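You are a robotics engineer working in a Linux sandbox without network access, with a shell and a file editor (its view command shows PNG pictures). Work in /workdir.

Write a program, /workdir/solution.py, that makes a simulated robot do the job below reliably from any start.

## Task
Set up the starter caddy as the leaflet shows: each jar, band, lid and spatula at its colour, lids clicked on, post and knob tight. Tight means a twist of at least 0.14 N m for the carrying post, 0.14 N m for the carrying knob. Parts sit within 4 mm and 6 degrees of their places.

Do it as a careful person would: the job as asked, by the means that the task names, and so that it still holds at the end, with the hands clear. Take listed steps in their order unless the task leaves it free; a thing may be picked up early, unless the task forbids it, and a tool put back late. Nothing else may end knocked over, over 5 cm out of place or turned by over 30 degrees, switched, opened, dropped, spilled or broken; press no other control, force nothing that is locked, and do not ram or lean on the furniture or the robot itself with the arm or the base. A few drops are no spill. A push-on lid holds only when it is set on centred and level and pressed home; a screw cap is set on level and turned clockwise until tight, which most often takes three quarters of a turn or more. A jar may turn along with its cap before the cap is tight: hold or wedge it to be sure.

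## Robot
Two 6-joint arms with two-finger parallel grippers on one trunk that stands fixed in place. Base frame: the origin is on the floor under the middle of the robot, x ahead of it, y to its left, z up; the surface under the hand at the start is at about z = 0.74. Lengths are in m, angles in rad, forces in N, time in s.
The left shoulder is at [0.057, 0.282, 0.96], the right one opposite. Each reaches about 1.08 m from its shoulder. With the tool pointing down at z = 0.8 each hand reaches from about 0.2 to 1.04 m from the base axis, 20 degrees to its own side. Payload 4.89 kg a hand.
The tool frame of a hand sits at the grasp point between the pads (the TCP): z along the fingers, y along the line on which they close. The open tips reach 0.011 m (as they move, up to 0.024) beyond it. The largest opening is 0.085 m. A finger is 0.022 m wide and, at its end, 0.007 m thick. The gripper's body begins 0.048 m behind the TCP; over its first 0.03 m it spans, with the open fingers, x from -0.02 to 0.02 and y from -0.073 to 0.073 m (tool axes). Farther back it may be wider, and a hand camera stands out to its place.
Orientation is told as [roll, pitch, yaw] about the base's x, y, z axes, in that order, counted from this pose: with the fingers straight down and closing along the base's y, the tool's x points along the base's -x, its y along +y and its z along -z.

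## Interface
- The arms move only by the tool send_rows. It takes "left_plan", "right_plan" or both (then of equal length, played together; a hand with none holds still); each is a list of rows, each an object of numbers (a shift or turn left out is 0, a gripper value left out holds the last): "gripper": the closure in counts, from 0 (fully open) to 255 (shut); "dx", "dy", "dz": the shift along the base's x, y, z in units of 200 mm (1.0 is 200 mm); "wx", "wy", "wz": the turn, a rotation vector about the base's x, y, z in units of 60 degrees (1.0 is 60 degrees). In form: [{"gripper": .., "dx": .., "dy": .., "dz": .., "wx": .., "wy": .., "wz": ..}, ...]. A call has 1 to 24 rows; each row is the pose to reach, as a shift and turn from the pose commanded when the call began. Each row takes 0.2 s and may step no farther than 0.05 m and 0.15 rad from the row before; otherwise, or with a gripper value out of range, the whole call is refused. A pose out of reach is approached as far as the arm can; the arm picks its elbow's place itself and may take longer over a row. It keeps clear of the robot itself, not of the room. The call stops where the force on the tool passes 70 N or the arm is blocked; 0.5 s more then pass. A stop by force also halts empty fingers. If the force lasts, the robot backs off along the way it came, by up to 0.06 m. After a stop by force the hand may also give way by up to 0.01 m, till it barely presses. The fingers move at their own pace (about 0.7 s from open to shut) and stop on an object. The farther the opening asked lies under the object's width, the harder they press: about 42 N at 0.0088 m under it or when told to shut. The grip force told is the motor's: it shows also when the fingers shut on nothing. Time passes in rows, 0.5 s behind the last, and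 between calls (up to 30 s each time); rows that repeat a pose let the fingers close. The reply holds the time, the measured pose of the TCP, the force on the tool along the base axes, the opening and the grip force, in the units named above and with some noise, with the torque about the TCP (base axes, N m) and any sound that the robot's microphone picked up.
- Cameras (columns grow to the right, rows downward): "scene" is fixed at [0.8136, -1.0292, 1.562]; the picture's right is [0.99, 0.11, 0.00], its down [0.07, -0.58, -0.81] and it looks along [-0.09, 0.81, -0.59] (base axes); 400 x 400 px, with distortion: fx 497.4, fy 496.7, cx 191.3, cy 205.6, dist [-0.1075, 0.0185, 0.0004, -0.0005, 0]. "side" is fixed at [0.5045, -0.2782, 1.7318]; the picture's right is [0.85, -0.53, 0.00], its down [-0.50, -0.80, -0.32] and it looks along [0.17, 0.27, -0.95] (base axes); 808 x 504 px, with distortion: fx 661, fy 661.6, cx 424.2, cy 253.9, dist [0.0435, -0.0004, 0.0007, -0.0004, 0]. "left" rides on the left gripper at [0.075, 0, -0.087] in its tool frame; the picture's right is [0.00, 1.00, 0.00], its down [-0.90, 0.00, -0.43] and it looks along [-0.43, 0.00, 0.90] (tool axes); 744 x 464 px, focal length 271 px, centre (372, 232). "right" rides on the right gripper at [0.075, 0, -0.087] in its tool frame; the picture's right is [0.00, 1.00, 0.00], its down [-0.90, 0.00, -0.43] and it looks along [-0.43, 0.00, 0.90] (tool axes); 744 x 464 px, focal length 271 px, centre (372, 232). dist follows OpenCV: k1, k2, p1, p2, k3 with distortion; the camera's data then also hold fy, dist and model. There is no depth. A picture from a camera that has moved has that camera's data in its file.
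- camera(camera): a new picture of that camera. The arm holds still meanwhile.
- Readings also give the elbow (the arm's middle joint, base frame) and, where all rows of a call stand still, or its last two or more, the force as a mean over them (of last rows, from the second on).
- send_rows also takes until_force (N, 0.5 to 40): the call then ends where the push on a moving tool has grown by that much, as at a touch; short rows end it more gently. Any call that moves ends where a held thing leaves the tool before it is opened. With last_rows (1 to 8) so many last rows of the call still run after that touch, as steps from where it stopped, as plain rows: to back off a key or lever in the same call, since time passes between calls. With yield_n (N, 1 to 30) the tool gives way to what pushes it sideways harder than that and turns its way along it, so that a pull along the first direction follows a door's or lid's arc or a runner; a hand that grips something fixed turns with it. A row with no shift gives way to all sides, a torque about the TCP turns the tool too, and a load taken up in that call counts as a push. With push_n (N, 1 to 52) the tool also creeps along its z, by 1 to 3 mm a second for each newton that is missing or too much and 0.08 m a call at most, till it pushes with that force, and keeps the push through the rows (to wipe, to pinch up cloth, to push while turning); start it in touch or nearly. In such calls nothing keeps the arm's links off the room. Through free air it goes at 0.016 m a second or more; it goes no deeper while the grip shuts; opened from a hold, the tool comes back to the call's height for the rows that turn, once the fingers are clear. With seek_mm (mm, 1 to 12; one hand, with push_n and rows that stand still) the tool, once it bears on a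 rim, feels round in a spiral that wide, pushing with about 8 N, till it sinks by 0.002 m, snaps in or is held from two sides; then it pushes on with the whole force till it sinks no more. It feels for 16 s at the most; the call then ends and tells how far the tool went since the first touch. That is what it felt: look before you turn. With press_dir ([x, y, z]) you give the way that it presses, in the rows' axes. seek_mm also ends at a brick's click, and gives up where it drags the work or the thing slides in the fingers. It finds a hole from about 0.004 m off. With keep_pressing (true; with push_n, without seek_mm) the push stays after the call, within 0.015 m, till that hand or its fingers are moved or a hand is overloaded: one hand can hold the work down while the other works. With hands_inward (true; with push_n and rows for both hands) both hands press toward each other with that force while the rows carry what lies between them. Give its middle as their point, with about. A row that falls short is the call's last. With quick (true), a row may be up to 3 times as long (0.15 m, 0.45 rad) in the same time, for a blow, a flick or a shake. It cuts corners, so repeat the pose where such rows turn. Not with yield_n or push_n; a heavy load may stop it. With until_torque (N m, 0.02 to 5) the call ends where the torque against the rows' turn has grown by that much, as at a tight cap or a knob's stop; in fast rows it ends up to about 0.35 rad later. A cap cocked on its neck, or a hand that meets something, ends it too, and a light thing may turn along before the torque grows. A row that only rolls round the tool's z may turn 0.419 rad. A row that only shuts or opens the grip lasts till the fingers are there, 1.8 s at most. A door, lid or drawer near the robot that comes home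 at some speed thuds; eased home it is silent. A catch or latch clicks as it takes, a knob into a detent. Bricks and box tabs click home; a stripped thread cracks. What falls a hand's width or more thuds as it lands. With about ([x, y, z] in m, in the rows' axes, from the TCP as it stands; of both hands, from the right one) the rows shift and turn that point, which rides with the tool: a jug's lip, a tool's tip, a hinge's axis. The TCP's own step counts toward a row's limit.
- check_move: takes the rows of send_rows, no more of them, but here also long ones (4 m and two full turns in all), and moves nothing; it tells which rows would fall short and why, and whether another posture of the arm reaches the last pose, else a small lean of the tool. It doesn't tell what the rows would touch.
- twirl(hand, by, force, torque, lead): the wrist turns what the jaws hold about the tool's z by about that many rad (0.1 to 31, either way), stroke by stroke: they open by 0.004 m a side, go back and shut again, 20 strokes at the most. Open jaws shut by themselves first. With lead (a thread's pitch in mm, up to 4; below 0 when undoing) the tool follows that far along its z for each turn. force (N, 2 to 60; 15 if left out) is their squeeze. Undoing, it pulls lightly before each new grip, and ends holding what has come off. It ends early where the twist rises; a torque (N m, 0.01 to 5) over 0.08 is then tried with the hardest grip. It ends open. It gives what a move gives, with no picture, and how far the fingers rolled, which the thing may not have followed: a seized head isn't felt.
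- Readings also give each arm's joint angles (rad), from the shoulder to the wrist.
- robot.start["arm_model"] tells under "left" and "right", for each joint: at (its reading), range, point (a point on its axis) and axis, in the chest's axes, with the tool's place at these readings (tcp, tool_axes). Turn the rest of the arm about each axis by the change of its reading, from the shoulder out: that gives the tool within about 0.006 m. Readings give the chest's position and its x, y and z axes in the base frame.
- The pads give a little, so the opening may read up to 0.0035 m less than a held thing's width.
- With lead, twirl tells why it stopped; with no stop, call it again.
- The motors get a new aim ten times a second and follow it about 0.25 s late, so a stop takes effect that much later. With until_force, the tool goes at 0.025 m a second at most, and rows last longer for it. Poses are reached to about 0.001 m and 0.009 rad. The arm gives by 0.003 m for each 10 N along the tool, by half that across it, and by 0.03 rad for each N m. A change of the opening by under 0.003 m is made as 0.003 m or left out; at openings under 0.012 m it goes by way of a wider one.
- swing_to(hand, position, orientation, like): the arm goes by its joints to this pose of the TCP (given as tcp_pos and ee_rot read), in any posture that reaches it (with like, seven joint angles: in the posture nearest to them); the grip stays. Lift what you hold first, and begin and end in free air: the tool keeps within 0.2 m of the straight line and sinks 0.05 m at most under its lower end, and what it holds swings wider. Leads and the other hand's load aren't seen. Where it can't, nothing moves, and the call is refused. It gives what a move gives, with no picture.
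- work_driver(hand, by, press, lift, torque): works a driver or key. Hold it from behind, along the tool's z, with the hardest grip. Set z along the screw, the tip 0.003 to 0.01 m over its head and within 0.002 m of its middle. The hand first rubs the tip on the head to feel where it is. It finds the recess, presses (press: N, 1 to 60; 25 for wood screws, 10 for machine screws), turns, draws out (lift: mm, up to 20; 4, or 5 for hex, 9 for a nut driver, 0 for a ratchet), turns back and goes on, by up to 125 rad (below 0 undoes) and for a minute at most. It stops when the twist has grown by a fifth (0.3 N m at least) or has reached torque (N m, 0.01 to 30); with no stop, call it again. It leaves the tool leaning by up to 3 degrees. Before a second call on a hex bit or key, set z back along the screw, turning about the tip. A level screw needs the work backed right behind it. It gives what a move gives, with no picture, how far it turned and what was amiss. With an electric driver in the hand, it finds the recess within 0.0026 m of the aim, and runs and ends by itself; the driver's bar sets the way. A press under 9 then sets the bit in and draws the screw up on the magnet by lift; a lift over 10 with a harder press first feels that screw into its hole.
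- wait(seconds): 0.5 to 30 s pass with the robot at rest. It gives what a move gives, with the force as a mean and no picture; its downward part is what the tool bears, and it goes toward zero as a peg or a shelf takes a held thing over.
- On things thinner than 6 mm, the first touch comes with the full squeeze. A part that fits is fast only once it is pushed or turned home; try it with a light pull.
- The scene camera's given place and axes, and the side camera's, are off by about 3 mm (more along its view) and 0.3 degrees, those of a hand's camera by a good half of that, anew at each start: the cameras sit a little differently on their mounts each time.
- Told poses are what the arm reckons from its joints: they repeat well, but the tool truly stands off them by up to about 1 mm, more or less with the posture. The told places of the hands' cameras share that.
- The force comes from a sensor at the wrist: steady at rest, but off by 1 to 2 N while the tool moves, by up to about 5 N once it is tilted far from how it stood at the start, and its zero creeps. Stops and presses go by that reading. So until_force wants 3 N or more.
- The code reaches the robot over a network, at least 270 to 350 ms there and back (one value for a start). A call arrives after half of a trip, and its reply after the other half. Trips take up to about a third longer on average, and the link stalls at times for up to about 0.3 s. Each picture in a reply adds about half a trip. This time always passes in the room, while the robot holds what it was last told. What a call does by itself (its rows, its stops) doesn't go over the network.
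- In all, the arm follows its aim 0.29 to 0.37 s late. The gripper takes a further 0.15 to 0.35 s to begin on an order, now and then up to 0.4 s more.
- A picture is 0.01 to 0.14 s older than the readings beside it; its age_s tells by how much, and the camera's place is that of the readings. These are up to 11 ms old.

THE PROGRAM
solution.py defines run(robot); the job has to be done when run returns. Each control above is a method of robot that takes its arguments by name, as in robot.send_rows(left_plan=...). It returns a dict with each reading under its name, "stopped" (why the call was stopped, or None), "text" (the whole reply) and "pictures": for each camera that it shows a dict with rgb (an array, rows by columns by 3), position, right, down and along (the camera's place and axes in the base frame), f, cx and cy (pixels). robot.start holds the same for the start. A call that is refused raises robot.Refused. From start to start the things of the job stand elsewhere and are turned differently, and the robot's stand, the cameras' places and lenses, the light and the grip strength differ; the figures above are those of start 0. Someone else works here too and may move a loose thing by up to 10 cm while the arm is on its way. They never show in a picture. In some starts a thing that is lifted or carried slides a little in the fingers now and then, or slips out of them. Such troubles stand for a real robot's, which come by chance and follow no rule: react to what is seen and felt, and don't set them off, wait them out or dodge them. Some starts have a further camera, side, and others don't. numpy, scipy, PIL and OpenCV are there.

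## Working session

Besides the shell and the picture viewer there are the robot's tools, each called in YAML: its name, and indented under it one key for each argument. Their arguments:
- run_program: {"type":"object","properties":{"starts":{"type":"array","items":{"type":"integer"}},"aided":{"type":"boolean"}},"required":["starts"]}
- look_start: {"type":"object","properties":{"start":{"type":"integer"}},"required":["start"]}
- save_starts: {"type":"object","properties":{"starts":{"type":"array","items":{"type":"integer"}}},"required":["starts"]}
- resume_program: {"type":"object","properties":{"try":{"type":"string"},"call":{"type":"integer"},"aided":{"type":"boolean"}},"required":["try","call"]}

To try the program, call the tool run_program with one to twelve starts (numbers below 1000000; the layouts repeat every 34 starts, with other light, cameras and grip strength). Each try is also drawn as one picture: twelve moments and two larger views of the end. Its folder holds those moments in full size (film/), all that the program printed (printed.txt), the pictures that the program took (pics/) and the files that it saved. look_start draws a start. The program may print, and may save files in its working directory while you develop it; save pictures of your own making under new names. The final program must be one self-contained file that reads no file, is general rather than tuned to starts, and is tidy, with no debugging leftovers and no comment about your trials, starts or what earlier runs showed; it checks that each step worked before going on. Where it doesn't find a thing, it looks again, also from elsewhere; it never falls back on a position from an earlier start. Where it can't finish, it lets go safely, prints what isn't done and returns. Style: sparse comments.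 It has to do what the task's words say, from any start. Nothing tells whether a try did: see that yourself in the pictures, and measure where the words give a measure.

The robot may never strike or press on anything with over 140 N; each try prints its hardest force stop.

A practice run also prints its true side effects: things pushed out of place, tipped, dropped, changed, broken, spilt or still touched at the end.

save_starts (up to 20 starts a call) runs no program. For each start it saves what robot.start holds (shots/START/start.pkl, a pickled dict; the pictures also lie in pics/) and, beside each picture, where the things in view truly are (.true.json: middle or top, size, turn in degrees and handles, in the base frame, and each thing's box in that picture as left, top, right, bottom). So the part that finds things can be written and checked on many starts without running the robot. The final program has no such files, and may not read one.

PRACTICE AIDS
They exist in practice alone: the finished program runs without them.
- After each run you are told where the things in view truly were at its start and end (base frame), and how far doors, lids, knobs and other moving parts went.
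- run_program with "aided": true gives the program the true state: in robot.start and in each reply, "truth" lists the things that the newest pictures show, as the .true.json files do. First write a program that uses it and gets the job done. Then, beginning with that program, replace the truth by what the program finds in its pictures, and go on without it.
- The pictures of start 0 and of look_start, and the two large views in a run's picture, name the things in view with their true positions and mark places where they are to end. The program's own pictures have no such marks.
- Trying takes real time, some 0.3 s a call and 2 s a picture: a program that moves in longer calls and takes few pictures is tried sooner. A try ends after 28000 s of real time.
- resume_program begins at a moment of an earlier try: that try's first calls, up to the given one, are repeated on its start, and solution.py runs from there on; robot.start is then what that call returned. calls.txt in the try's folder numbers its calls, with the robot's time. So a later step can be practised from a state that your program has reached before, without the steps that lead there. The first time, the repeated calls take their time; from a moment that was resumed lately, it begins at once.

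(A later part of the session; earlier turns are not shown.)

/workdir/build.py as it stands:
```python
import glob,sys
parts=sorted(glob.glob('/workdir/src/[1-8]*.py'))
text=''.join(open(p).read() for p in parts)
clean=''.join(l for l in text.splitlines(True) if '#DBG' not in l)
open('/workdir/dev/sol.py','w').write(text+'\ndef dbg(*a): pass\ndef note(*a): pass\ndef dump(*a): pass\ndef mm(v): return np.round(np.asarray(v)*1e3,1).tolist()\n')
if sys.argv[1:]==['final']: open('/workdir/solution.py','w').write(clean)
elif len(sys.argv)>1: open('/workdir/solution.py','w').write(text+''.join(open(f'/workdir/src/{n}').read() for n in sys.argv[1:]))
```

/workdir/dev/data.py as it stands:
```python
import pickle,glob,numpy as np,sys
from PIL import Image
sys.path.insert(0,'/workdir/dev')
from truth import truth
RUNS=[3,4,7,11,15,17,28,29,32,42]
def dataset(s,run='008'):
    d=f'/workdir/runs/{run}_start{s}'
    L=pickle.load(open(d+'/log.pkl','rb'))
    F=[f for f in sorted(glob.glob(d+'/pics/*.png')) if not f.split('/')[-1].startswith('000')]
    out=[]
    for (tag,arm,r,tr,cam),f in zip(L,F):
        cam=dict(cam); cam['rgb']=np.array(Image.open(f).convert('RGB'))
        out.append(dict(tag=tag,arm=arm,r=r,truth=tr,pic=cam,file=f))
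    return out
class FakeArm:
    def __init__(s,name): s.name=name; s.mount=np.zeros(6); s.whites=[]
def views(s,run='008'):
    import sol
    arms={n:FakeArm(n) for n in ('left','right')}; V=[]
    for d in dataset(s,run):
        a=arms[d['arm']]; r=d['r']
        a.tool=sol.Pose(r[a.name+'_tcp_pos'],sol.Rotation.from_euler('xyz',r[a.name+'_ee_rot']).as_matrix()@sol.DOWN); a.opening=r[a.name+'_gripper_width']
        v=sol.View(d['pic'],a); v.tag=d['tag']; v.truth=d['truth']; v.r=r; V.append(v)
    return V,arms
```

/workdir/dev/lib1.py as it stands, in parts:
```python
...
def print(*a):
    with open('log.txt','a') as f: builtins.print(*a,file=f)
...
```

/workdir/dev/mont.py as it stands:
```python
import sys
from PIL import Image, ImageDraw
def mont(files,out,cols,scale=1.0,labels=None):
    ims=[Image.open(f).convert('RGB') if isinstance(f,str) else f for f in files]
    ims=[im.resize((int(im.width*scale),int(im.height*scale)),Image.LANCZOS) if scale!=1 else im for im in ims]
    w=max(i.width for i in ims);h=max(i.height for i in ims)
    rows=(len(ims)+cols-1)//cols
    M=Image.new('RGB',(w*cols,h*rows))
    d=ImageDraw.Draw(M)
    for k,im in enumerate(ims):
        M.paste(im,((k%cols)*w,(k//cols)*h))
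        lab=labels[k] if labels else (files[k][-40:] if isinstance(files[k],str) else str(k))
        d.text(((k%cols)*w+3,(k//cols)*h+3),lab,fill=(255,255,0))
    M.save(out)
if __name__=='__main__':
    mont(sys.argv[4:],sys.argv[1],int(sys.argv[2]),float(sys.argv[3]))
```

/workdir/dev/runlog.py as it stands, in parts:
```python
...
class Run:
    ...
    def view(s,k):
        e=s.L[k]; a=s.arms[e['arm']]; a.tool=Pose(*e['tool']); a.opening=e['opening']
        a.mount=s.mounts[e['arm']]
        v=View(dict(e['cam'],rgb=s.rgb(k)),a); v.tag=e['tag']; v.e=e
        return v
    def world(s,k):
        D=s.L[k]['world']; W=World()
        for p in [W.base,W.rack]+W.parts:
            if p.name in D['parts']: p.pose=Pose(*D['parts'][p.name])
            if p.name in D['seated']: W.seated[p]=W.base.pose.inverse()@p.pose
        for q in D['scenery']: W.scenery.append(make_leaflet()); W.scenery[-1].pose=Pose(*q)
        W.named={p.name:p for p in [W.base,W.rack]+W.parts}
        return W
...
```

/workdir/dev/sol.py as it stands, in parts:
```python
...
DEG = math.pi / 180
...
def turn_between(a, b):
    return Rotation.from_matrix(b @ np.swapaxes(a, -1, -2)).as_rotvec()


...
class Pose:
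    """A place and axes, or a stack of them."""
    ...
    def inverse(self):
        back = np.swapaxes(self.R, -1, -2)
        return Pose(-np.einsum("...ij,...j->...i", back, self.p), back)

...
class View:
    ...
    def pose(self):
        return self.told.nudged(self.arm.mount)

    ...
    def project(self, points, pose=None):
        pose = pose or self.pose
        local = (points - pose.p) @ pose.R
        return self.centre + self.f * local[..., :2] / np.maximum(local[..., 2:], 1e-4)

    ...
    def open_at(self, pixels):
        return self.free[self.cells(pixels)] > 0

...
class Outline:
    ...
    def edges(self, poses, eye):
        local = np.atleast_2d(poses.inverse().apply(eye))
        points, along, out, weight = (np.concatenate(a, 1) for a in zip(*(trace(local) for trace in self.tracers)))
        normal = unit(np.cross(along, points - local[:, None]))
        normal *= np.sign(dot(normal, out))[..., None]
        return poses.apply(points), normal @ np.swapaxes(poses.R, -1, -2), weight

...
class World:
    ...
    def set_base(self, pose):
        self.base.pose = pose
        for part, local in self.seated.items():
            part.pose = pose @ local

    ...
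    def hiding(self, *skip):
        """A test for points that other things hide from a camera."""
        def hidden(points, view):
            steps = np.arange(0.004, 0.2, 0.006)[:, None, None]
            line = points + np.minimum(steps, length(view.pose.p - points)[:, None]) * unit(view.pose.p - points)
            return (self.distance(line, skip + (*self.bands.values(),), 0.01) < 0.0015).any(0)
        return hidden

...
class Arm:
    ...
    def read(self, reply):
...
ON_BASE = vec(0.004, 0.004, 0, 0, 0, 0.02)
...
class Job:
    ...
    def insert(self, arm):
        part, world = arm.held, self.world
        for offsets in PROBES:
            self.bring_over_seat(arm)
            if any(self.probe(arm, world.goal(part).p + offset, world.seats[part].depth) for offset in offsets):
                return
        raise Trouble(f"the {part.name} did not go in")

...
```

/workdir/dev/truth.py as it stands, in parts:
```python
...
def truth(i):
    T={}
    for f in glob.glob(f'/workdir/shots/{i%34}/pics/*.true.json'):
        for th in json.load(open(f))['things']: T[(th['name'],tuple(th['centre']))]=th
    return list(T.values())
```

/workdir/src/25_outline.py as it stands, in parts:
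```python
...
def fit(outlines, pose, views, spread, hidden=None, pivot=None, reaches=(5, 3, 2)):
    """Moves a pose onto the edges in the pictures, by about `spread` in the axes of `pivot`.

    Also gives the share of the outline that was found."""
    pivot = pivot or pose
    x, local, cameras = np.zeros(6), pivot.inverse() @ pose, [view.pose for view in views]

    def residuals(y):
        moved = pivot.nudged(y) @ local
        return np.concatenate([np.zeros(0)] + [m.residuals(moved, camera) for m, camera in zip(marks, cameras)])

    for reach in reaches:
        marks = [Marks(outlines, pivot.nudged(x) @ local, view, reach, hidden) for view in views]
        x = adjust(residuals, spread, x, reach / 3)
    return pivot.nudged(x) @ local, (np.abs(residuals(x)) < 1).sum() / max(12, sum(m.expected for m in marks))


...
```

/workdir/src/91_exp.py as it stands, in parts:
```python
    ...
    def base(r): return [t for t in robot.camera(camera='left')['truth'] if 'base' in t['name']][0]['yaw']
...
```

```bash
cd /workdir && for s in 2 6 12; do echo == $s; grep -n "thermometer in rack" runs/012_start$s/log.txt; awk '/^blue spatula/{p=1} p' runs/012_start$s/log.txt | cut -c1-170 | head -70; done
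```

```text
== 2
23:thermometer in rack 0.61
blue spatula t 1088 right lean 0 w 21.0 39.0 cost 0.7
  sight 76 0.94 0.51 [-1.3, -2.4, 0.0] tilt [-0.7, -1.1]
  gripped 22.1 35.1 [0.0, -0.2, -0.2]
  hold 78 0.78 [0.2, -0.2, 0.0] | slid 0.89 0.75 [2.7, -0.3, -7.1] 4.3 
  hold 79 0.67 [-0.8, 0.0, 0.0] | slid 0.89 0.72 [-1.4, -0.0, -7.9] 2.0 
  base 0.41 [5.5, -1.7] -1.1
TROUBLE the base is not where it was [720.6, -88.3, 779.3]
    ! 1119 right ['heard: thud']
green spatula t 1125 right lean 0 w 21.0 39.0 cost 0.6
  sight 83 0.94 0.84 [0.5, -1.3, 0.0] tilt [2.3, 3.7]
  gripped 22.1 38.1 [0.1, 0.3, 0.0]
  hold 85 0.92 [-1.1, 0.0, 0.0] | slid 0.89 0.44 [11.8, -0.2, -4.9] 8.6 
  hold 86 0.83 [-0.2, -0.0, 0.0] | slid 0.89 0.56 [8.9, -0.2, -3.6] 7.0 
  base 0.33 [1.8, 2.0] -0.8
TROUBLE the base is not where it was [573.2, 51.6, 778.7]
    ! 1154 right ['heard: thud']
yellow spatula t 1160 right lean 8 w 21.0 39.0 cost 0.9
  sight 90 0.87 0.76 [0.8, 0.1, 0.0] tilt [0.1, -1.7]
  gripped 22.1 38.0 [0.1, 0.3, -0.0]
  hold 92 0.75 [-0.7, -0.6, 0.0] | slid 0.89 0.58 [3.6, -0.6, -6.1] 4.5 
  hold 93 0.81 [0.2, 0.2, -0.0] | slid 0.89 0.47 [20.7, -0.1, -9.7] 12.5 
  base 0.24 [9.4, -6.3] -0.8
TROUBLE the base is not where it was [779.3, -28.1, 779.0]
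    ! 1189 right ['heard: thud']
red spatula t 1195 right lean 0 w 21.0 39.0 cost 0.6
  sight 97 0.94 0.74 [0.4, -0.9, 0.0] tilt [0.8, 0.8]
  gripped 22.1 37.4 [0.1, 0.4, 0.0]
  hold 99 0.89 [-1.1, -0.6, 0.0] | slid 0.89 0.33 [26.8, 0.2, -8.9] 14.6 
  hold 100 0.67 [-0.5, 0.5, -0.1] | slid 0.89 0.33 [30.4, 0.2, -9.1] 16.6 
  base 0.31 [2.0, 0.7] -0.3
TROUBLE the base is not where it was [631.4, 113.7, 779.0]
    ! 1231 right ['heard: thud']
pen t 1237 right lean 0 w 14.0 32.0 cost 0.0
  sight 104 0.84 0.89 [-0.1, -0.1, 0.0] tilt [-0.7, 1.3]
  gripped 14.5 34.3 [-0.1, -0.2, 0.9]
  hold 106 0.97 [-0.1, -0.4, 0.1] | slid 0.79 0.41 [22.9, 0.2, 1.1] 12.8 
  hold 107 1.0 [-0.1, -0.2, 0.1] | slid 0.69 0.91 [3.0, -0.1, -0.6] 1.0 
  base 0.29 [0.3, 1.4] -0.1
TROUBLE the base is not where it was [718.9, 57.0, 779.4]
    ! 1269 right ['heard: thud']
cpu 26
== 6
23:thermometer in rack 0.38
blue spatula t 1054 right lean 0 w 21.0 39.0 cost 0.7
  sight 79 0.94 0.28 [1.9, -4.0, 0.0] tilt [1.2, -0.3]
  gripped 22.4 42.2 [0.2, 0.6, 0.1]
  hold 81 0.28 [-0.4, 0.8, 0.0] | slid 0.89 0.17 [0.0, 0.9, -3.3] 3.2 
  hold 82 0.36 [-0.1, 0.5, 0.0] | slid 0.89 0.36 [13.1, 0.6, -4.7] 8.4 
  base 0.7 [0.1, 1.3] 0.5
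  probe [0.0, -0.0] 4 True height 21.6 of 22.0 [0.0, 0.3] [-1.1, 0.5, 1.8]
  hold 83 0.67 [-0.2, 0.3, -0.0] | slid 0.89 0.42 [13.2, 0.0, -4.4] 8.7 
  base 0.49 [-1.3, 1.3] -0.1
TROUBLE the base is not where it was [721.7, -66.9, 780.0]
    ! 1098 right ['heard: thud']
green spatula t 1104 right lean 0 w 21.0 39.0 cost 0.6
  sight 87 0.94 0.28 [0.7, -4.3, 0.0] tilt [1.3, -0.4]
  gripped 22.0 41.8 [0.5, 0.2, 0.3]
  hold 89 0.61 [-1.4, 1.6, -0.0] | slid 0.89 0.36 [29.5, 0.2, -11.1] 15.8 
  hold 90 0.86 [-0.3, 0.4, 0.1] | slid 0.89 0.69 [3.9, 0.3, -3.7] 4.8 
  base 0.5 [-0.7, -1.8] 0.1
TROUBLE the base is not where it was [713.8, 138.3, 779.5]
    ! 1137 right ['heard: thud']
yellow spatula t 1143 right lean 0 w 6.0 24.0 cost 0.2
  sight 94 0.92 0.9 [2.4, -0.7, 0.0] tilt [0.5, 1.7]
  gripped 6.0 41.3 [-0.3, 0.0, -0.2]
  hold 96 1.0 [-1.2, 0.4, -0.0] | slid 0.85 0.35 [15.7, 0.6, 7.3] 5.6 
  hold 97 0.93 [0.2, -0.1, 0.0] | slid 0.85 0.45 [19.8, 0.7, 8.6] 6.8 
  base 0.3 [0.5, -3.5] 1.0
TROUBLE the base is not where it was [808.3, -63.9, 780.1]
    ! 1171 right ['heard: thud']
red spatula t 1176 right lean 15 w 21.0 39.0 cost 1.4
  sight 101 0.84 0.72 [3.0, -1.5, 0.0] tilt [-0.6, 1.1]
  gripped 22.0 41.9 [0.0, -0.6, -0.0]
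  hold 103 0.75 [-0.6, 0.7, 0.2] | slid 0.89 0.64 [0.1, 0.7, -4.7] 2.0 
  hold 104 0.78 [0.5, 0.2, -0.1] | slid 0.89 0.56 [16.6, 0.0, -10.8] 10.9 
  base 0.11 [0.1, 3.4] -1.6
TROUBLE the base is not where it was [797.4, 141.3, 780.0]
    ! 1213 right ['heard: thud']
pen t 1219 right lean 8 w 14.0 32.0 cost 0.4
  sight 108 0.79 0.83 [2.2, -1.5, 0.0] tilt [-0.6, -1.0]
  gripped 14.0 34.1 [-0.4, 0.1, 0.1]
  hold 110 1.0 [-0.4, 0.3, 0.1] | slid 0.77 0.47 [21.2, -0.0, -1.8] 13.5 
  hold 111 0.25 [0.1, 0.3, 0.0] | slid 0.57 0.31 [-24.2, -0.4, -6.7] -14.9 
  base 0.23 [5.6, -1.5] -1.7
TROUBLE the base is not where it was [821.8, 39.9, 779.9]
    ! 1252 right ['heard: thud']
cpu 24
== 12
23:thermometer in rack 0.45
blue spatula t 1058 right lean 0 w 21.0 39.0 cost 0.9
  sight 75 0.94 0.26 [-1.5, -4.7, 0.0] tilt [0.8, -0.3]
  gripped 22.4 26.0 [0.4, 0.2, 0.1]
  hold 77 0.53 [-0.7, 0.0, -0.0] | slid 0.89 0.39 [5.4, -0.0, -3.4] 4.9 
  hold 78 0.33 [0.4, -0.1, 0.0] | slid 0.89 0.33 [15.3, -0.2, -4.2] 9.5 
  base 0.16 [-3.6, 1.0] 0.1
TROUBLE the base is not where it was [599.4, 35.8, 780.3]
    ! 1088 right ['heard: thud, thud, thud']
green spatula t 1099 left lean 15 w 21.0 39.0 cost 1.5
  sight 82 0.94 0.81 [-0.6, -1.4, 0.0] tilt [1.6, 2.4]
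  gripped 21.9 24.5 [0.2, 0.4, -0.0]
  hold 84 0.92 [-0.1, -0.7, -0.1] | slid 0.89 0.56 [10.7, -0.5, -8.9] 8.2 
  hold 85 0.78 [-0.1, -0.1, 0.0] | slid 0.89 0.28 [23.4, 0.3, -13.0] 14.1 
  base 0.19 [0.6, -4.7] -0.2
TROUBLE the base is not where it was [793.0, 106.2, 780.4]
    ! 1137 left ['heard: thud']
yellow spatula t 1147 right lean 0 w 21.0 39.0 cost 0.9
  sight 89 0.94 0.22 [-1.5, -4.6, 0.0] tilt [1.2, -0.6]
  gripped 22.4 25.8 [0.1, 0.1, 0.1]
  hold 91 0.78 [0.2, 0.8, -0.0] | slid 0.89 0.61 [3.3, 0.7, -3.5] 4.1 
  hold 92 0.22 [-0.0, 0.5, -0.0] | slid 0.89 0.06 [5.2, 0.3, -3.9] 5.1 
  base 0.34 [-2.1, 2.9] -0.5
TROUBLE the base is not where it was [628.1, -43.1, 780.6]
    ! 1177 right ['heard: thud, thud, thud']
red spatula t 1182 right lean 0 w 21.0 39.0 cost 1.2
  sight 96 0.94 0.28 [-2.3, -5.4, 0.0] tilt [1.3, -0.6]
  gripped 22.4 26.3 [0.1, 0.1, -0.2]
  hold 98 0.72 [-1.5, 0.1, 0.0] | slid 0.89 0.47 [3.1, -0.0, -4.7] 4.0 
  hold 99 0.36 [0.1, -0.2, -0.0] | slid 0.89 0.39 [13.5, -0.3, -3.4] 8.6 
  base 0.26 [-2.8, 2.8] -0.3
TROUBLE the base is not where it was [823.8, 27.5, 780.6]
    ! 1210 right ['right hand out of reach, approached as far as the arm can: row 4 (row 4: joint 3 at its end (1 is at the shoul']
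Traceback (most recent call last):
  File "solution.py", line 1473, in work
    self.install(part)
    ~~~~~~~~~~~~^^^^^^
  File "solution.py", line 1452, in install
    self.insert(arm)
    ~~~~~~~~~~~^^^^^
  File "solution.py", line 1371, in insert
    self.bring_over_seat(arm)
    ~~~~~~~~~~~~~~~~~~~~^^^^^
  File "solution.py", line 1349, in bring_over_seat
    self.measure_base(view)
    ~~~~~~~~~~~~~~~~~^^^^^^
  File "solution.py", line 1322, in measure_base
    raise Lost(base, "is not where it was")
<run_path>.Lost: the base is not where it was

During handling of the above exception, another exception occurred:

Traceback (most recent call last):
  File "solution.py", line 1528, in run
    try: _run(robot)
         ~~~~^^^^^^^
  File "solution.py", line 1490, in run
    Job(robot).work()
    ~~~~~~~~~~~~~~~^^
  File "solution.py", line 1480, in work
    arm.shift(0.1 * Z)
    ~~~~~~~~~^^^^^^^^^
  File "solution.py", line 1011, in shift
    self.move(self.aim.shifted(by), pause=pause)
    ~~~~~~~~~^^^^^^^^^^^^^^^^^^^^^^^^^^^^^^^^^^^
  File "solution.py", line 1008, in move
    raise Trouble(f"the {self.name} arm fell short: {self.reply['stopped'] or 'out of reach'}")
<run_path>.Trouble: the right arm fell short: out of reach

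cpu 23
```

```bash
cd /workdir && cat dev/runlog.py dev/show.py; grep -E "^(post|knob|[a-z]+ (jar|band|lid))|base|done" runs/012_start2/log.txt | cut -c1-110 | head -120
```

```text
import sys,glob,pickle;sys.path.insert(0,'/workdir/dev')
from PIL import Image
from sol import *
from show import *
from data import FakeArm
class Run:
    def __init__(s,name):
        s.d=glob.glob(f'/workdir/runs/{name}')[0]
        s.L=pickle.load(open(s.d+'/log.pkl','rb'))
        s.F=[f for f in sorted(glob.glob(s.d+'/pics/*.png'),key=lambda f:int(f.split('/')[-1].split('_')[0])) if not f.split('/')[-1].startswith('000')]
        s.F=s.F[-len(s.L):]
        s.arms={n:FakeArm(n) for n in ('left','right')}
        s.mounts={n:[x for x in s.L if x['arm']==n][-1]['mount'] for n in s.arms if any(x['arm']==n for x in s.L)}
        for k in range(min(6,len(s.L))): s.view(k)
    def recalibrate(s):
        W=s.world(14)
        for n,a in s.arms.items():
            V=[s.view(k) for k in s.find('calib') if s.L[k]['arm']==n]
            calibrate(a,W.base.outlines,W.base.pose,V); s.mounts[n]=a.mount
        return s
    def find(s,text): return [k for k,e in enumerate(s.L) if text in e['tag']]
    def rgb(s,k): return np.array(Image.open(s.F[k]).convert('RGB'))
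    def view(s,k):
        e=s.L[k]; a=s.arms[e['arm']]; a.tool=Pose(*e['tool']); a.opening=e['opening']
        a.mount=s.mounts[e['arm']]
        v=View(dict(e['cam'],rgb=s.rgb(k)),a); v.tag=e['tag']; v.e=e
        return v
    def world(s,k):
        D=s.L[k]['world']; W=World()
        for p in [W.base,W.rack]+W.parts:
            if p.name in D['parts']: p.pose=Pose(*D['parts'][p.name])
            if p.name in D['seated']: W.seated[p]=W.base.pose.inverse()@p.pose
        for q in D['scenery']: W.scenery.append(make_leaflet()); W.scenery[-1].pose=Pose(*q)
        W.named={p.name:p for p in [W.base,W.rack]+W.parts}
        return W
    def sheet(s,ks,out='/tmp/a.png',cols=3,box=(122,30,622,380),scale=1):
        ims=[]
        for k in ks:
            im=Image.fromarray(s.rgb(k)).crop(box); im=im.resize((int(im.width*scale),int(im.height*scale)),Image.LANCZOS)
            ImageDraw.Draw(im).text((3,3),f"{k} {s.L[k]['tag']}",fill=(255,0,255)); ims.append(im)
        mont(ims,out,cols)
if __name__=='__main__':
    r=Run(sys.argv[1]); r.sheet([k for t in sys.argv[2:] for k in ([int(t)] if t.isdigit() else r.find(t))])
import numpy as np,cv2
from PIL import Image,ImageDraw
from mont import mont
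def crop(v,part,pose=None,half=None,size=290,marks=True,reach=3):
    import sol
    pose=pose or part.pose
    c=v.project(pose.apply([0,0,part.height/2]))
    P=np.vstack([v.project(o.edges(pose,v.pose.p)[0][0]) for o in part.outlines])
    c=(P.min(0)+P.max(0))/2
    half=half or max(15,(P.max(0)-P.min(0)).max()/2+8); k=size/(2*half)
    M=np.array([[k,0,size/2-k*c[0]],[0,k,size/2-k*c[1]]])
    im=Image.fromarray(cv2.warpAffine(v.rgb,M,(size,size),flags=cv2.INTER_CUBIC)); d=ImageDraw.Draw(im)
    for o in part.outlines:
        p,n,w=o.edges(pose,v.pose.p)
        for q in v.project(p[0][w[0]>0.3]):
            u=M@[*q,1]; d.ellipse([u[0]-1,u[1]-1,u[0]+1,u[1]+1],fill=(0,255,255))
    if marks:
        for q in sol.Marks(part.outlines,pose,v,reach).pixels:
            u=M@[*q,1]; d.point([(u[0],u[1]),(u[0]+1,u[1]),(u[0],u[1]+1),(u[0]+1,u[1]+1)],fill=(255,0,255))
    return im
def best_views(V,pose,n,h=0.0):
    ok=[v for v in V if v.open_at(v.project(pose.p+[0,0,h]))]
    return sorted(ok,key=lambda v:np.linalg.norm(v.pose.p-pose.p))[:n]
def top(P,size=(290,370),lines=()):
    im=np.full((size[1],size[0],3),255,np.uint8); k=size[0]/1.1
    f=lambda p:(int((p[0]-.3)*k),int((.7-p[1])*k))
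    for p in P:
        c=cv2.applyColorMap(np.uint8([[np.clip((p[2]-.74)/.28,0,1)*255]]),cv2.COLORMAP_JET)[0,0][::-1]
        cv2.circle(im,f(p),1,[int(x) for x in c],-1)
    for L in lines: cv2.polylines(im,[np.array([f(p) for p in L],np.int32)],True,(0,0,0))
    return Image.fromarray(im)
base 0.53 leaflets 2
post t 77 right lean 15 w 22.0 40.0 cost 0.7
  base 0.97 [0.2, -0.0] -0.0
  base 0.93 [-0.2, -0.5] 0.1
  base 0.93 [0.3, -0.1] -0.0
  done 19 0.72 [0.1, 0.2, 0.4] [-0.5, 1.9]
knob t 240 left lean 0 w 34.0 52.0 cost 0.2
  base 0.92 [-1.2, 0.8] -0.1
  base 0.86 [-0.5, 0.1] -1.5
  done 23 0.29 [0.0, -0.0, 0.3] [-0.9, 0.7]
blue jar t 479 left lean 0 w 48.0 66.0 cost 0.5
  base 0.99 [0.3, -0.1] -0.0
  base 0.95 [-0.2, 0.1] -0.0
  done 27 0.95 [-1.6, 0.9, 0.4] [3.5, 7.7]
green jar t 520 left lean 15 w 48.0 66.0 cost 0.6
  base 0.91 [-0.1, 0.2] 0.0
  base 0.88 [-0.0, -0.2] 0.0
  done 31 0.8 [-0.3, 0.2, -0.0] [0.4, 2.6]
yellow jar t 561 left lean 0 w 48.0 66.0 cost 0.5
  base 1.0 [0.2, -0.1] 0.0
  base 0.98 [-0.0, 0.0] 0.0
  done 35 0.8 [-0.7, 0.8, -0.7] [-4.8, 6.8]
red jar t 604 left lean 8 w 48.0 66.0 cost 0.7
  base 0.87 [-0.1, -0.1] -0.0
  base 0.92 [-0.0, 0.2] 0.0
  base 0.89 [0.3, 0.0] 0.0
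  done 40 0.9 [-1.0, 0.7, -0.9] [-7.2, 1.0]
blue band t 658 right lean 8 w 58.0 76.0 cost 1.8
  base 0.89 [1.3, -1.1] 0.0
  base 0.98 [-0.4, -0.0] 0.0
  done 44 0.67 [0.4, -0.1, -0.2] [-4.8, -4.8]
green band t 703 right lean 15 w 58.0 76.0 cost 1.8
  base 0.94 [0.4, 0.8] 0.0
  base 0.94 [-0.2, -0.3] -0.0
  done 48 0.68 [0.0, 0.4, 0.3] [-8.0, 6.0]
yellow band t 756 right lean 0 w 58.0 76.0 cost 1.2
  base 0.95 [0.0, -0.5] -0.0
  base 0.98 [-0.1, -0.2] -0.0
  done 52 0.59 [0.0, -0.5, -1.0] [-2.7, -5.7]
red band t 801 right lean 0 w 58.0 76.0 cost 1.2
  base 0.96 [0.4, 0.4] -0.0
  base 0.93 [-0.1, -0.1] 0.0
  done 56 0.85 [0.2, 0.6, -0.9] [-0.3, 1.2]
blue lid t 858 right lean 0 w 55.0 73.0 cost 1.7
  base 0.94 [-0.4, -0.2] 0.0
  base 0.91 [0.2, 0.3] -0.0
  done 60 0.75 [0.0, -0.2, -2.4] [7.6, -0.9]
green lid t 911 right lean 0 w 55.0 73.0 cost 1.7
  base 0.97 [-0.1, 0.2] 0.0
  base 0.93 [0.5, -0.0] -0.0
  done 64 0.57 [0.2, -0.1, -1.5] [-0.5, -0.9]
yellow lid t 963 right lean 0 w 55.0 73.0 cost 1.7
  base 1.0 [-0.3, -0.6] 0.0
  base 0.86 [0.5, -0.1] -0.1
  done 68 0.54 [-2.3, -0.8, 1.8] [0.3, -2.6]
red lid t 1024 left lean 0 w 55.0 73.0 cost 1.8
  base 0.62 [-2.3, 1.4] -0.7
  base 0.3 [-1.2, 1.8] 0.3
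TROUBLE the base is not where it was [669.3, 76.8, 815.8]
  base 0.41 [5.5, -1.7] -1.1
TROUBLE the base is not where it was [720.6, -88.3, 779.3]
  base 0.33 [1.8, 2.0] -0.8
TROUBLE the base is not where it was [573.2, 51.6, 778.7]
  base 0.24 [9.4, -6.3] -0.8
TROUBLE the base is not where it was [779.3, -28.1, 779.0]
  base 0.31 [2.0, 0.7] -0.3
TROUBLE the base is not where it was [631.4, 113.7, 779.0]
  base 0.29 [0.3, 1.4] -0.1
TROUBLE the base is not where it was [718.9, 57.0, 779.4]
```

```bash
cd /workdir && python build.py && cat > /tmp/t1.py <<'E'
import sys;sys.path.insert(0,'/workdir/dev')
from runlog import *
r=Run('012_start2')
ims=[]
for k in (68,71,72,79,86,107):
    W=r.world(k); v=r.view(k)
    print(k,v.tag)
    im=Image.fromarray(v.rgb).resize((744*1,464*1)); d=ImageDraw.Draw(im)
    hid=W.hiding(W.base)
    for o in W.base.outlines:
        p,n,w=o.edges(W.base.pose,v.pose.p); p=p[0][w[0]>.3]
        h=hid(p,v); op=v.open_at(v.project(p))
        for q,hh,oo in zip(v.project(p),h,op):
            d.ellipse([q[0]-1,q[1]-1,q[0]+1,q[1]+1],fill=(0,255,255) if oo and not hh else (255,0,255))
    d.text((5,5),f'{k} {v.tag}',fill=(255,0,0))
    ims.append(im)
mont(ims,'/tmp/a.png',2)
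E
python /tmp/t1.py
```

```text
68 done yellow lid
71 over red lid
72 done red lidTraceback (most recent call last):
  File "/tmp/t1.py", line 6, in <module>
    W=r.world(k); v=r.view(k)
  File "/workdir/dev/runlog.py", line 32, in world
    if p.name in D['seated']: W.seated[p]=W.base.pose.inverse()@p.pose
                                          ~~~~~~~~~~~~~~~~~~~~~^~~~~~~
  File "/workdir/dev/sol.py", line 83, in __matmul__
    return Pose(self.p + np.einsum("...ij,...j->...i", self.R, other.p), self.R @ other.R)
                                                               ^^^^^^^
AttributeError: 'NoneType' object has no attribute 'p'
```

View /tmp/a.png

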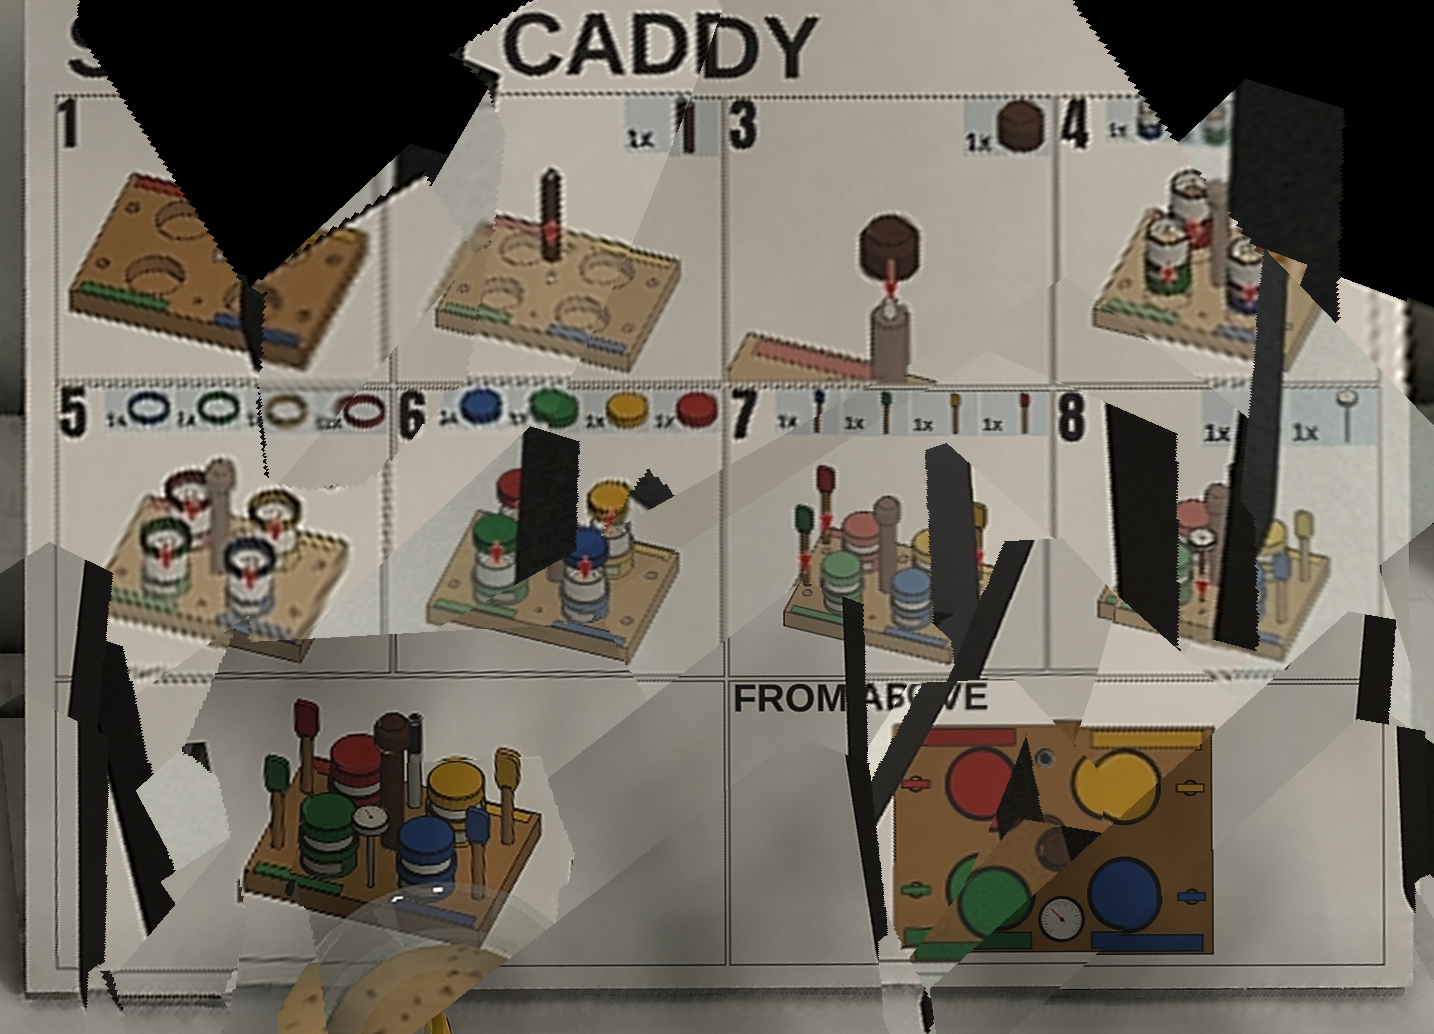

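```bash
cd /workdir && sed -i "s/if p.name in D\['seated'\]: W/if p.name in D['seated'] and p.pose: W/" dev/runlog.py && python /tmp/t1.py
```

```text
68 done yellow lid
71 over red lid
72 done red lid
79 over blue spatula
86 over green spatula
107 over pen
```

View /tmp/a.png

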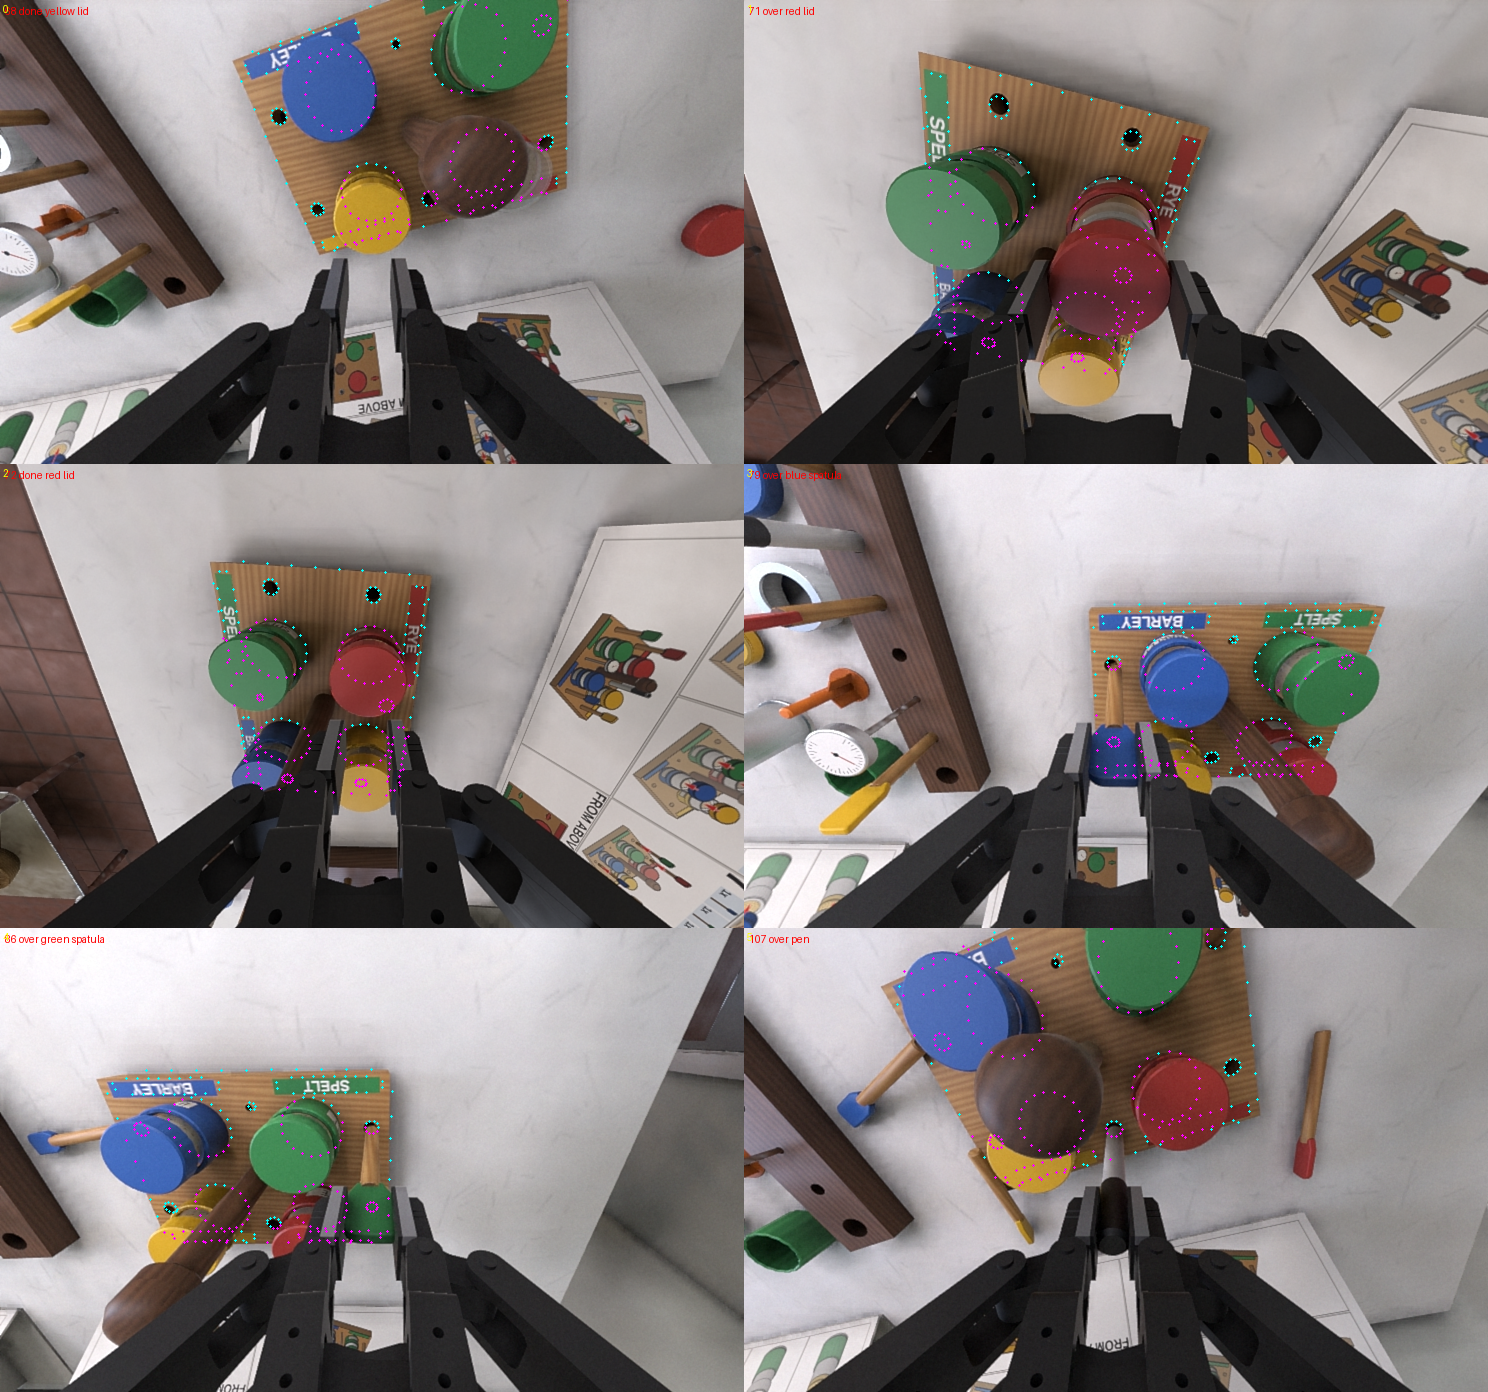

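```bash
cd /workdir && cat > /tmp/t2.py <<'E'
import sys;sys.path.insert(0,'/workdir/dev')
from runlog import *
r=Run('012_start2')
for k in (30,50,60,64,68,71,72,79): print(k,np.linalg.svd(r.L[k]['world']['parts']['base'][1])[1])
E
python /tmp/t2.py
```

```text
30 [1. 1. 1.]
50 [1.00000002 0.99999996 0.99999996]
60 [1.00000522 0.99999131 0.9999902 ]
64 [1.00004702 0.99992175 0.99991176]
68 [1.00042328 0.99929596 0.99920612]
71 [1.00127037 0.99788937 0.99762025]
72 [1.00381559 0.99368145 0.99287807]
79 [1.00381559 0.99368145 0.99287807]
```

```bash
cd /workdir && python - <<'E'
import re
p='src/25_outline.py'; s=open(p).read()
s=s.replace("""    pivot = pivot or pose
    x, local, cameras = np.zeros(6), pivot.inverse() @ pose, [view.pose for view in views]
""","""    pivot, local = (pivot, pivot.inverse() @ pose) if pivot else (pose, Pose(np.zeros(3)))
    x, cameras = np.zeros(6), [view.pose for view in views]
""")
open(p,'w').write(s)
E
python build.py; cat > /tmp/t2.py <<'E'
import sys;sys.path.insert(0,'/workdir/dev')
from runlog import *
for name in ('012_start2','012_start6','012_start12'):
  r=Run(name)
  pose=None
  for k in range(50,len(r.L)):
    if not r.L[k]['tag'].startswith(('over','done')): continue
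    W=r.world(k); v=r.view(k)
    if pose is None:
        u,_,vv=np.linalg.svd(W.base.pose.R); pose=Pose(W.base.pose.p,u@vv)
    W.set_base(pose) if False else None
    new,q=fit(W.base.outlines,pose,[v],ON_BASE,W.hiding(W.base))
    print(k,v.tag,round(q,2),np.round((new.p-pose.p)*1e3,1)[:2],round(turn_between(pose.R,new.R)[2]/DEG,1)); pose=new
E
python /tmp/t2.py | awk 'NR%2==0'
```

```text
52 done yellow band 0.98 [-0.1 -0.2] -0.0
56 done red band 0.94 [-0.1 -0.1] 0.0
60 done blue lid 0.91 [0.2 0.3] -0.0
64 done green lid 0.94 [ 0.5 -0.1] -0.0
68 done yellow lid 1.0 [0.3 0.1] -0.0
72 done red lid 0.89 [0.4 0.1] 0.0
86 over green spatula 0.93 [0.6 0.3] 0.0
100 over red spatula 0.74 [0.5 0.1] -0.1
51 over yellow band 0.98 [-0.1  0. ] -0.0
53 done yellow band 0.99 [ 0.2 -0.1] -0.0
57 done red band 0.95 [ 0.2 -0.1] 0.1
61 done blue lid 0.93 [0.1 0.1] -0.0
65 done green lid 0.9 [0. 0.] -0.0
69 done yellow lid 0.97 [0.1 0.1] 0.0
82 over blue spatula 0.95 [1.1 0.6] 0.5
90 over green spatula 0.94 [ 0.4 -0.3] -0.0
104 over red spatula 0.74 [0.1 0.1] -0.0
51 over yellow band 0.97 [ 0.5 -1.6] 0.1
55 over red band 0.94 [ 0.2 -0.2] 0.0
59 over blue lid 0.97 [0.1 0.1] -0.0
63 over green lid 0.91 [-0.1 -0.1] 0.0
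67 over yellow lid 0.93 [-0.4 -0. ] -0.0
71 over red lid 0.92 [-0. -0.] 0.0
85 over green spatula 0.9 [ 0.6 -1.8] 0.1
99 over red spatula 0.86 [ 0.4 -0.4] 0.0
```

```bash
cd /workdir && cat dev/truth.py dev/data.py dev/wd.py; cat dev/plantest.py | head -60; ls dev /tmp/w; python - <<'E'
import sys;sys.path.insert(0,'/workdir/dev')
from truth import *
t=truth(3); print(type(t)); 
for k,v in (t.items() if isinstance(t,dict) else enumerate(t)): print(k,v)
E
```

```text
import json,glob
def truth(i):
    T={}
    for f in glob.glob(f'/workdir/shots/{i%34}/pics/*.true.json'):
        for th in json.load(open(f))['things']: T[(th['name'],tuple(th['centre']))]=th
    return list(T.values())
import pickle,glob,numpy as np,sys
from PIL import Image
sys.path.insert(0,'/workdir/dev')
from truth import truth
RUNS=[3,4,7,11,15,17,28,29,32,42]
def dataset(s,run='008'):
    d=f'/workdir/runs/{run}_start{s}'
    L=pickle.load(open(d+'/log.pkl','rb'))
    F=[f for f in sorted(glob.glob(d+'/pics/*.png')) if not f.split('/')[-1].startswith('000')]
    out=[]
    for (tag,arm,r,tr,cam),f in zip(L,F):
        cam=dict(cam); cam['rgb']=np.array(Image.open(f).convert('RGB'))
        out.append(dict(tag=tag,arm=arm,r=r,truth=tr,pic=cam,file=f))
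    return out
class FakeArm:
    def __init__(s,name): s.name=name; s.mount=np.zeros(6); s.whites=[]
def views(s,run='008'):
    import sol
    arms={n:FakeArm(n) for n in ('left','right')}; V=[]
    for d in dataset(s,run):
        a=arms[d['arm']]; r=d['r']
        a.tool=sol.Pose(r[a.name+'_tcp_pos'],sol.Rotation.from_euler('xyz',r[a.name+'_ee_rot']).as_matrix()@sol.DOWN); a.opening=r[a.name+'_gripper_width']
        v=sol.View(d['pic'],a); v.tag=d['tag']; v.truth=d['truth']; v.r=r; V.append(v)
    return V,arms
import sys,time;sys.path.insert(0,'dev')
from data import *
from sol import *
from show import *
import os
def world(s):
    V,arms=views(s); W=World(); D=pickle.load(open(f'/tmp/w/{s}.pkl','rb'))
    for p in [W.base,W.rack]+W.parts:
        if p.name in D['parts']: p.pose=Pose(*D['parts'][p.name])
    for q in D['scenery']: W.scenery.append(make_leaflet()); W.scenery[-1].pose=Pose(*q)
    for n,a in arms.items(): calibrate(a,W.base.outlines,W.base.pose,[v for v in V if v.arm is a and v.tag=='calib'])
    return V,W
if __name__=='__main__':
  ims=[]
  for s in map(int,sys.argv[1:]):
    V,W=world(s); th=W.thermometer; t=[t for t in truth(s) if 'thermo' in t['name']][0]; c=np.array(t['centre'])
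    R=spin(np.arange(0,360,1)*DEG)@turn(t['tilt']*DEG*Y)
    pose,sc=best_of(th,Pose(c-0.055*R[:,:,2],R),V,1.5*MM)
    pose,sc=best_of(th,around(pose,2*MM,MM,np.arange(-2,3)*DEG,0.05),V,1.5*MM)
    g=lambda q:[round(float(likeness([o],Pose([q.p],[q.R]),V,1.5*MM)[0]),2) for o in th.outlines]
    print(s,'true',g(pose),round(sc,2),'found',g(th.pose),np.round(W.distance(th.pose.apply([[0,0,0],[0,0,.05],[0,0,.105]]),(th,)),3))
    for v in best_views(V,th.pose,3,0.01): ims.append(crop(v,th,size=245))
  mont(ims,'/tmp/a.png',6)
import sys,time;sys.path.insert(0,'dev')
from data import *
from sol import *
class Rb: pass
def load(s):
    W=World(); D=pickle.load(open(f'/tmp/w/{s}.pkl','rb'))
    for p in [W.base,W.rack]+W.parts:
        if p.name in D['parts']: p.pose=Pose(*D['parts'][p.name])
    for q in D['scenery']: W.scenery.append(make_leaflet()); W.scenery[-1].pose=Pose(*q)
    r=Rb(); r.start=pickle.load(open(f'shots/{s%34}/start.pkl','rb'))
    t=[t for t in truth(s) if 'thermo' in t['name']][0]
    if t['tilt']>45:
        R=spin((t['yaw']-90)*DEG)@turn(t['tilt']*DEG*Y); W.thermometer.pose=Pose(np.array(t['centre'])-0.055*R[:,2],R)
    else: W.thermometer.pose=Pose([*t['centre'][:2],0.746])
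    return W,[Arm(r,n,W) for n in ('left','right')]
if __name__=='__main__':
  for s in map(int,sys.argv[1:]):
    W,A=load(s); out=[]; t0=time.time(); tr=0
    for part in W.parts:
        goal=W.goal(part); lifts=(W.sunk(part)+HOVER,W.seats[part].depth+HOVER)
        p=best_plan(A,grasps_of(part),part.pose,goal,lifts)
        if p:
            a=p.arm; t1=time.time()
            r0=a.route(a.rest,p.grasp.backed(p.grasp.at(part.pose,p.taking)),p.opening)
            t=p.grasp.at(part.pose,p.taking); a.held=part; a.in_hand=t.inverse()@part.pose
            r=a.route(t.shifted(lifts[0]*Z),p.grasp.at(goal,p.leaving).shifted(lifts[1]*Z),p.grasp.width)
            out.append(f"{part.name[0] if part.colour else ''}{part.kind[:3]}:{a.name[0]}{p.grasp.lean/DEG:.0f}{'e' if p.grasp.width==.021 else ''},{p.cost:.1f}"+('' if r0 else ' NOWAY0')+(f",h{max((q@a.in_hand).p[2] for q,_ in r)*1e3-740:.0f}" if r else ' NOWAY')); a.held=None; tr+=time.time()-t1
        else: out.append(part.name+' NONE')
        part.pose=goal
    print(s,' '.join(out),f'{time.time()-t0:.0f}s {tr:.0f}s')
/tmp/w:
11.pkl
15.pkl
17.pkl
28.pkl
29.pkl
3.pkl
32.pkl
4.pkl
42.pkl
7.pkl

dev:
colstat.py
data.py
geo.py
lib0.py
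lib1.py
mont.py
plantest.py
runlog.py
shapefit.py
show.py
sol.py
truth.py
wd.py
<class 'list'>
0 {'name': 'caddy base', 'centre': [0.661, 0.011, 0.76], 'size': [0.24, 0.176, 0.04], 'yaw': -45.0, 'tilt': 0, 'foot_top_z': [0.74, 0.78], 'box': [0, 0, 193, 261]}
1 {'name': 'rye starter jar', 'centre': [0.455, -0.007, 0.779], 'size': [0.053, 0.053, 0.078], 'yaw': 16.0, 'tilt': 0, 'foot_top_z': [0.74, 0.818]}
2 {'name': 'level band', 'centre': [0.736, -0.195, 0.746], 'size': [0.058, 0.058, 0.012], 'yaw': -58.0, 'tilt': 0, 'foot_top_z': [0.74, 0.752]}
3 {'name': 'jar spatula', 'centre': [0.841, -0.22, 0.812], 'size': [0.022, 0.011, 0.132], 'yaw': -45.0, 'tilt': 0, 'foot_top_z': [0.746, 0.878]}
4 {'name': 'wheat starter jar', 'centre': [0.616, 0.234, 0.779], 'size': [0.053, 0.053, 0.078], 'yaw': -145.0, 'tilt': 0, 'foot_top_z': [0.74, 0.818], 'box': [194, 68, 281, 130]}
5 {'name': 'level band', 'centre': [0.631, -0.162, 0.746], 'size': [0.058, 0.058, 0.012], 'yaw': -22.0, 'tilt': 0, 'foot_top_z': [0.74, 0.752]}
6 {'name': 'jar spatula', 'centre': [0.93, -0.131, 0.812], 'size': [0.022, 0.011, 0.132], 'yaw': -45.0, 'tilt': 0, 'foot_top_z': [0.746, 0.878], 'box': [0, 329, 49, 369]}
7 {'name': 'spelt starter jar', 'centre': [0.477, 0.092, 0.779], 'size': [0.053, 0.053, 0.078], 'yaw': -41.0, 'tilt': 0, 'foot_top_z': [0.74, 0.818]}
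8 {'name': 'level band', 'centre': [0.858, 0.018, 0.746], 'size': [0.058, 0.058, 0.012], 'yaw': 17.0, 'tilt': 0, 'foot_top_z': [0.74, 0.752], 'box': [115, 264, 162, 300]}
9 {'name': 'jar spatula', 'centre': [0.781, -0.279, 0.812], 'size': [0.022, 0.011, 0.132], 'yaw': -45.0, 'tilt': 0, 'foot_top_z': [0.746, 0.878]}
10 {'name': 'barley starter jar', 'centre': [0.544, 0.2, 0.779], 'size': [0.053, 0.053, 0.078], 'yaw': -45.0, 'tilt': 0, 'foot_top_z': [0.74, 0.818], 'box': [125, 0, 237, 52]}
11 {'name': 'level band', 'centre': [0.816, -0.095, 0.746], 'size': [0.058, 0.058, 0.012], 'yaw': 11.0, 'tilt': 0, 'foot_top_z': [0.74, 0.752], 'box': [20, 238, 74, 277]}
12 {'name': 'jar spatula', 'centre': [0.87, -0.19, 0.812], 'size': [0.022, 0.011, 0.132], 'yaw': -45.0, 'tilt': 0, 'foot_top_z': [0.746, 0.878]}
13 {'name': 'long thermometer', 'centre': [1.035, -0.125, 0.75], 'size': [0.036, 0.036, 0.11], 'yaw': 111.0, 'tilt': 81, 'foot_top_z': [0.724, 0.777]}
14 {'name': 'marker pen', 'centre': [0.811, -0.249, 0.81], 'size': [0.014, 0.014, 0.128], 'yaw': -45.0, 'tilt': 0, 'foot_top_z': [0.746, 0.874]}
15 {'name': 'jar lid', 'centre': [0.593, 0.361, 0.748], 'size': [0.055, 0.055, 0.016], 'yaw': 86.0, 'tilt': 0, 'foot_top_z': [0.74, 0.756], 'box': [345, 43, 399, 105]}
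```

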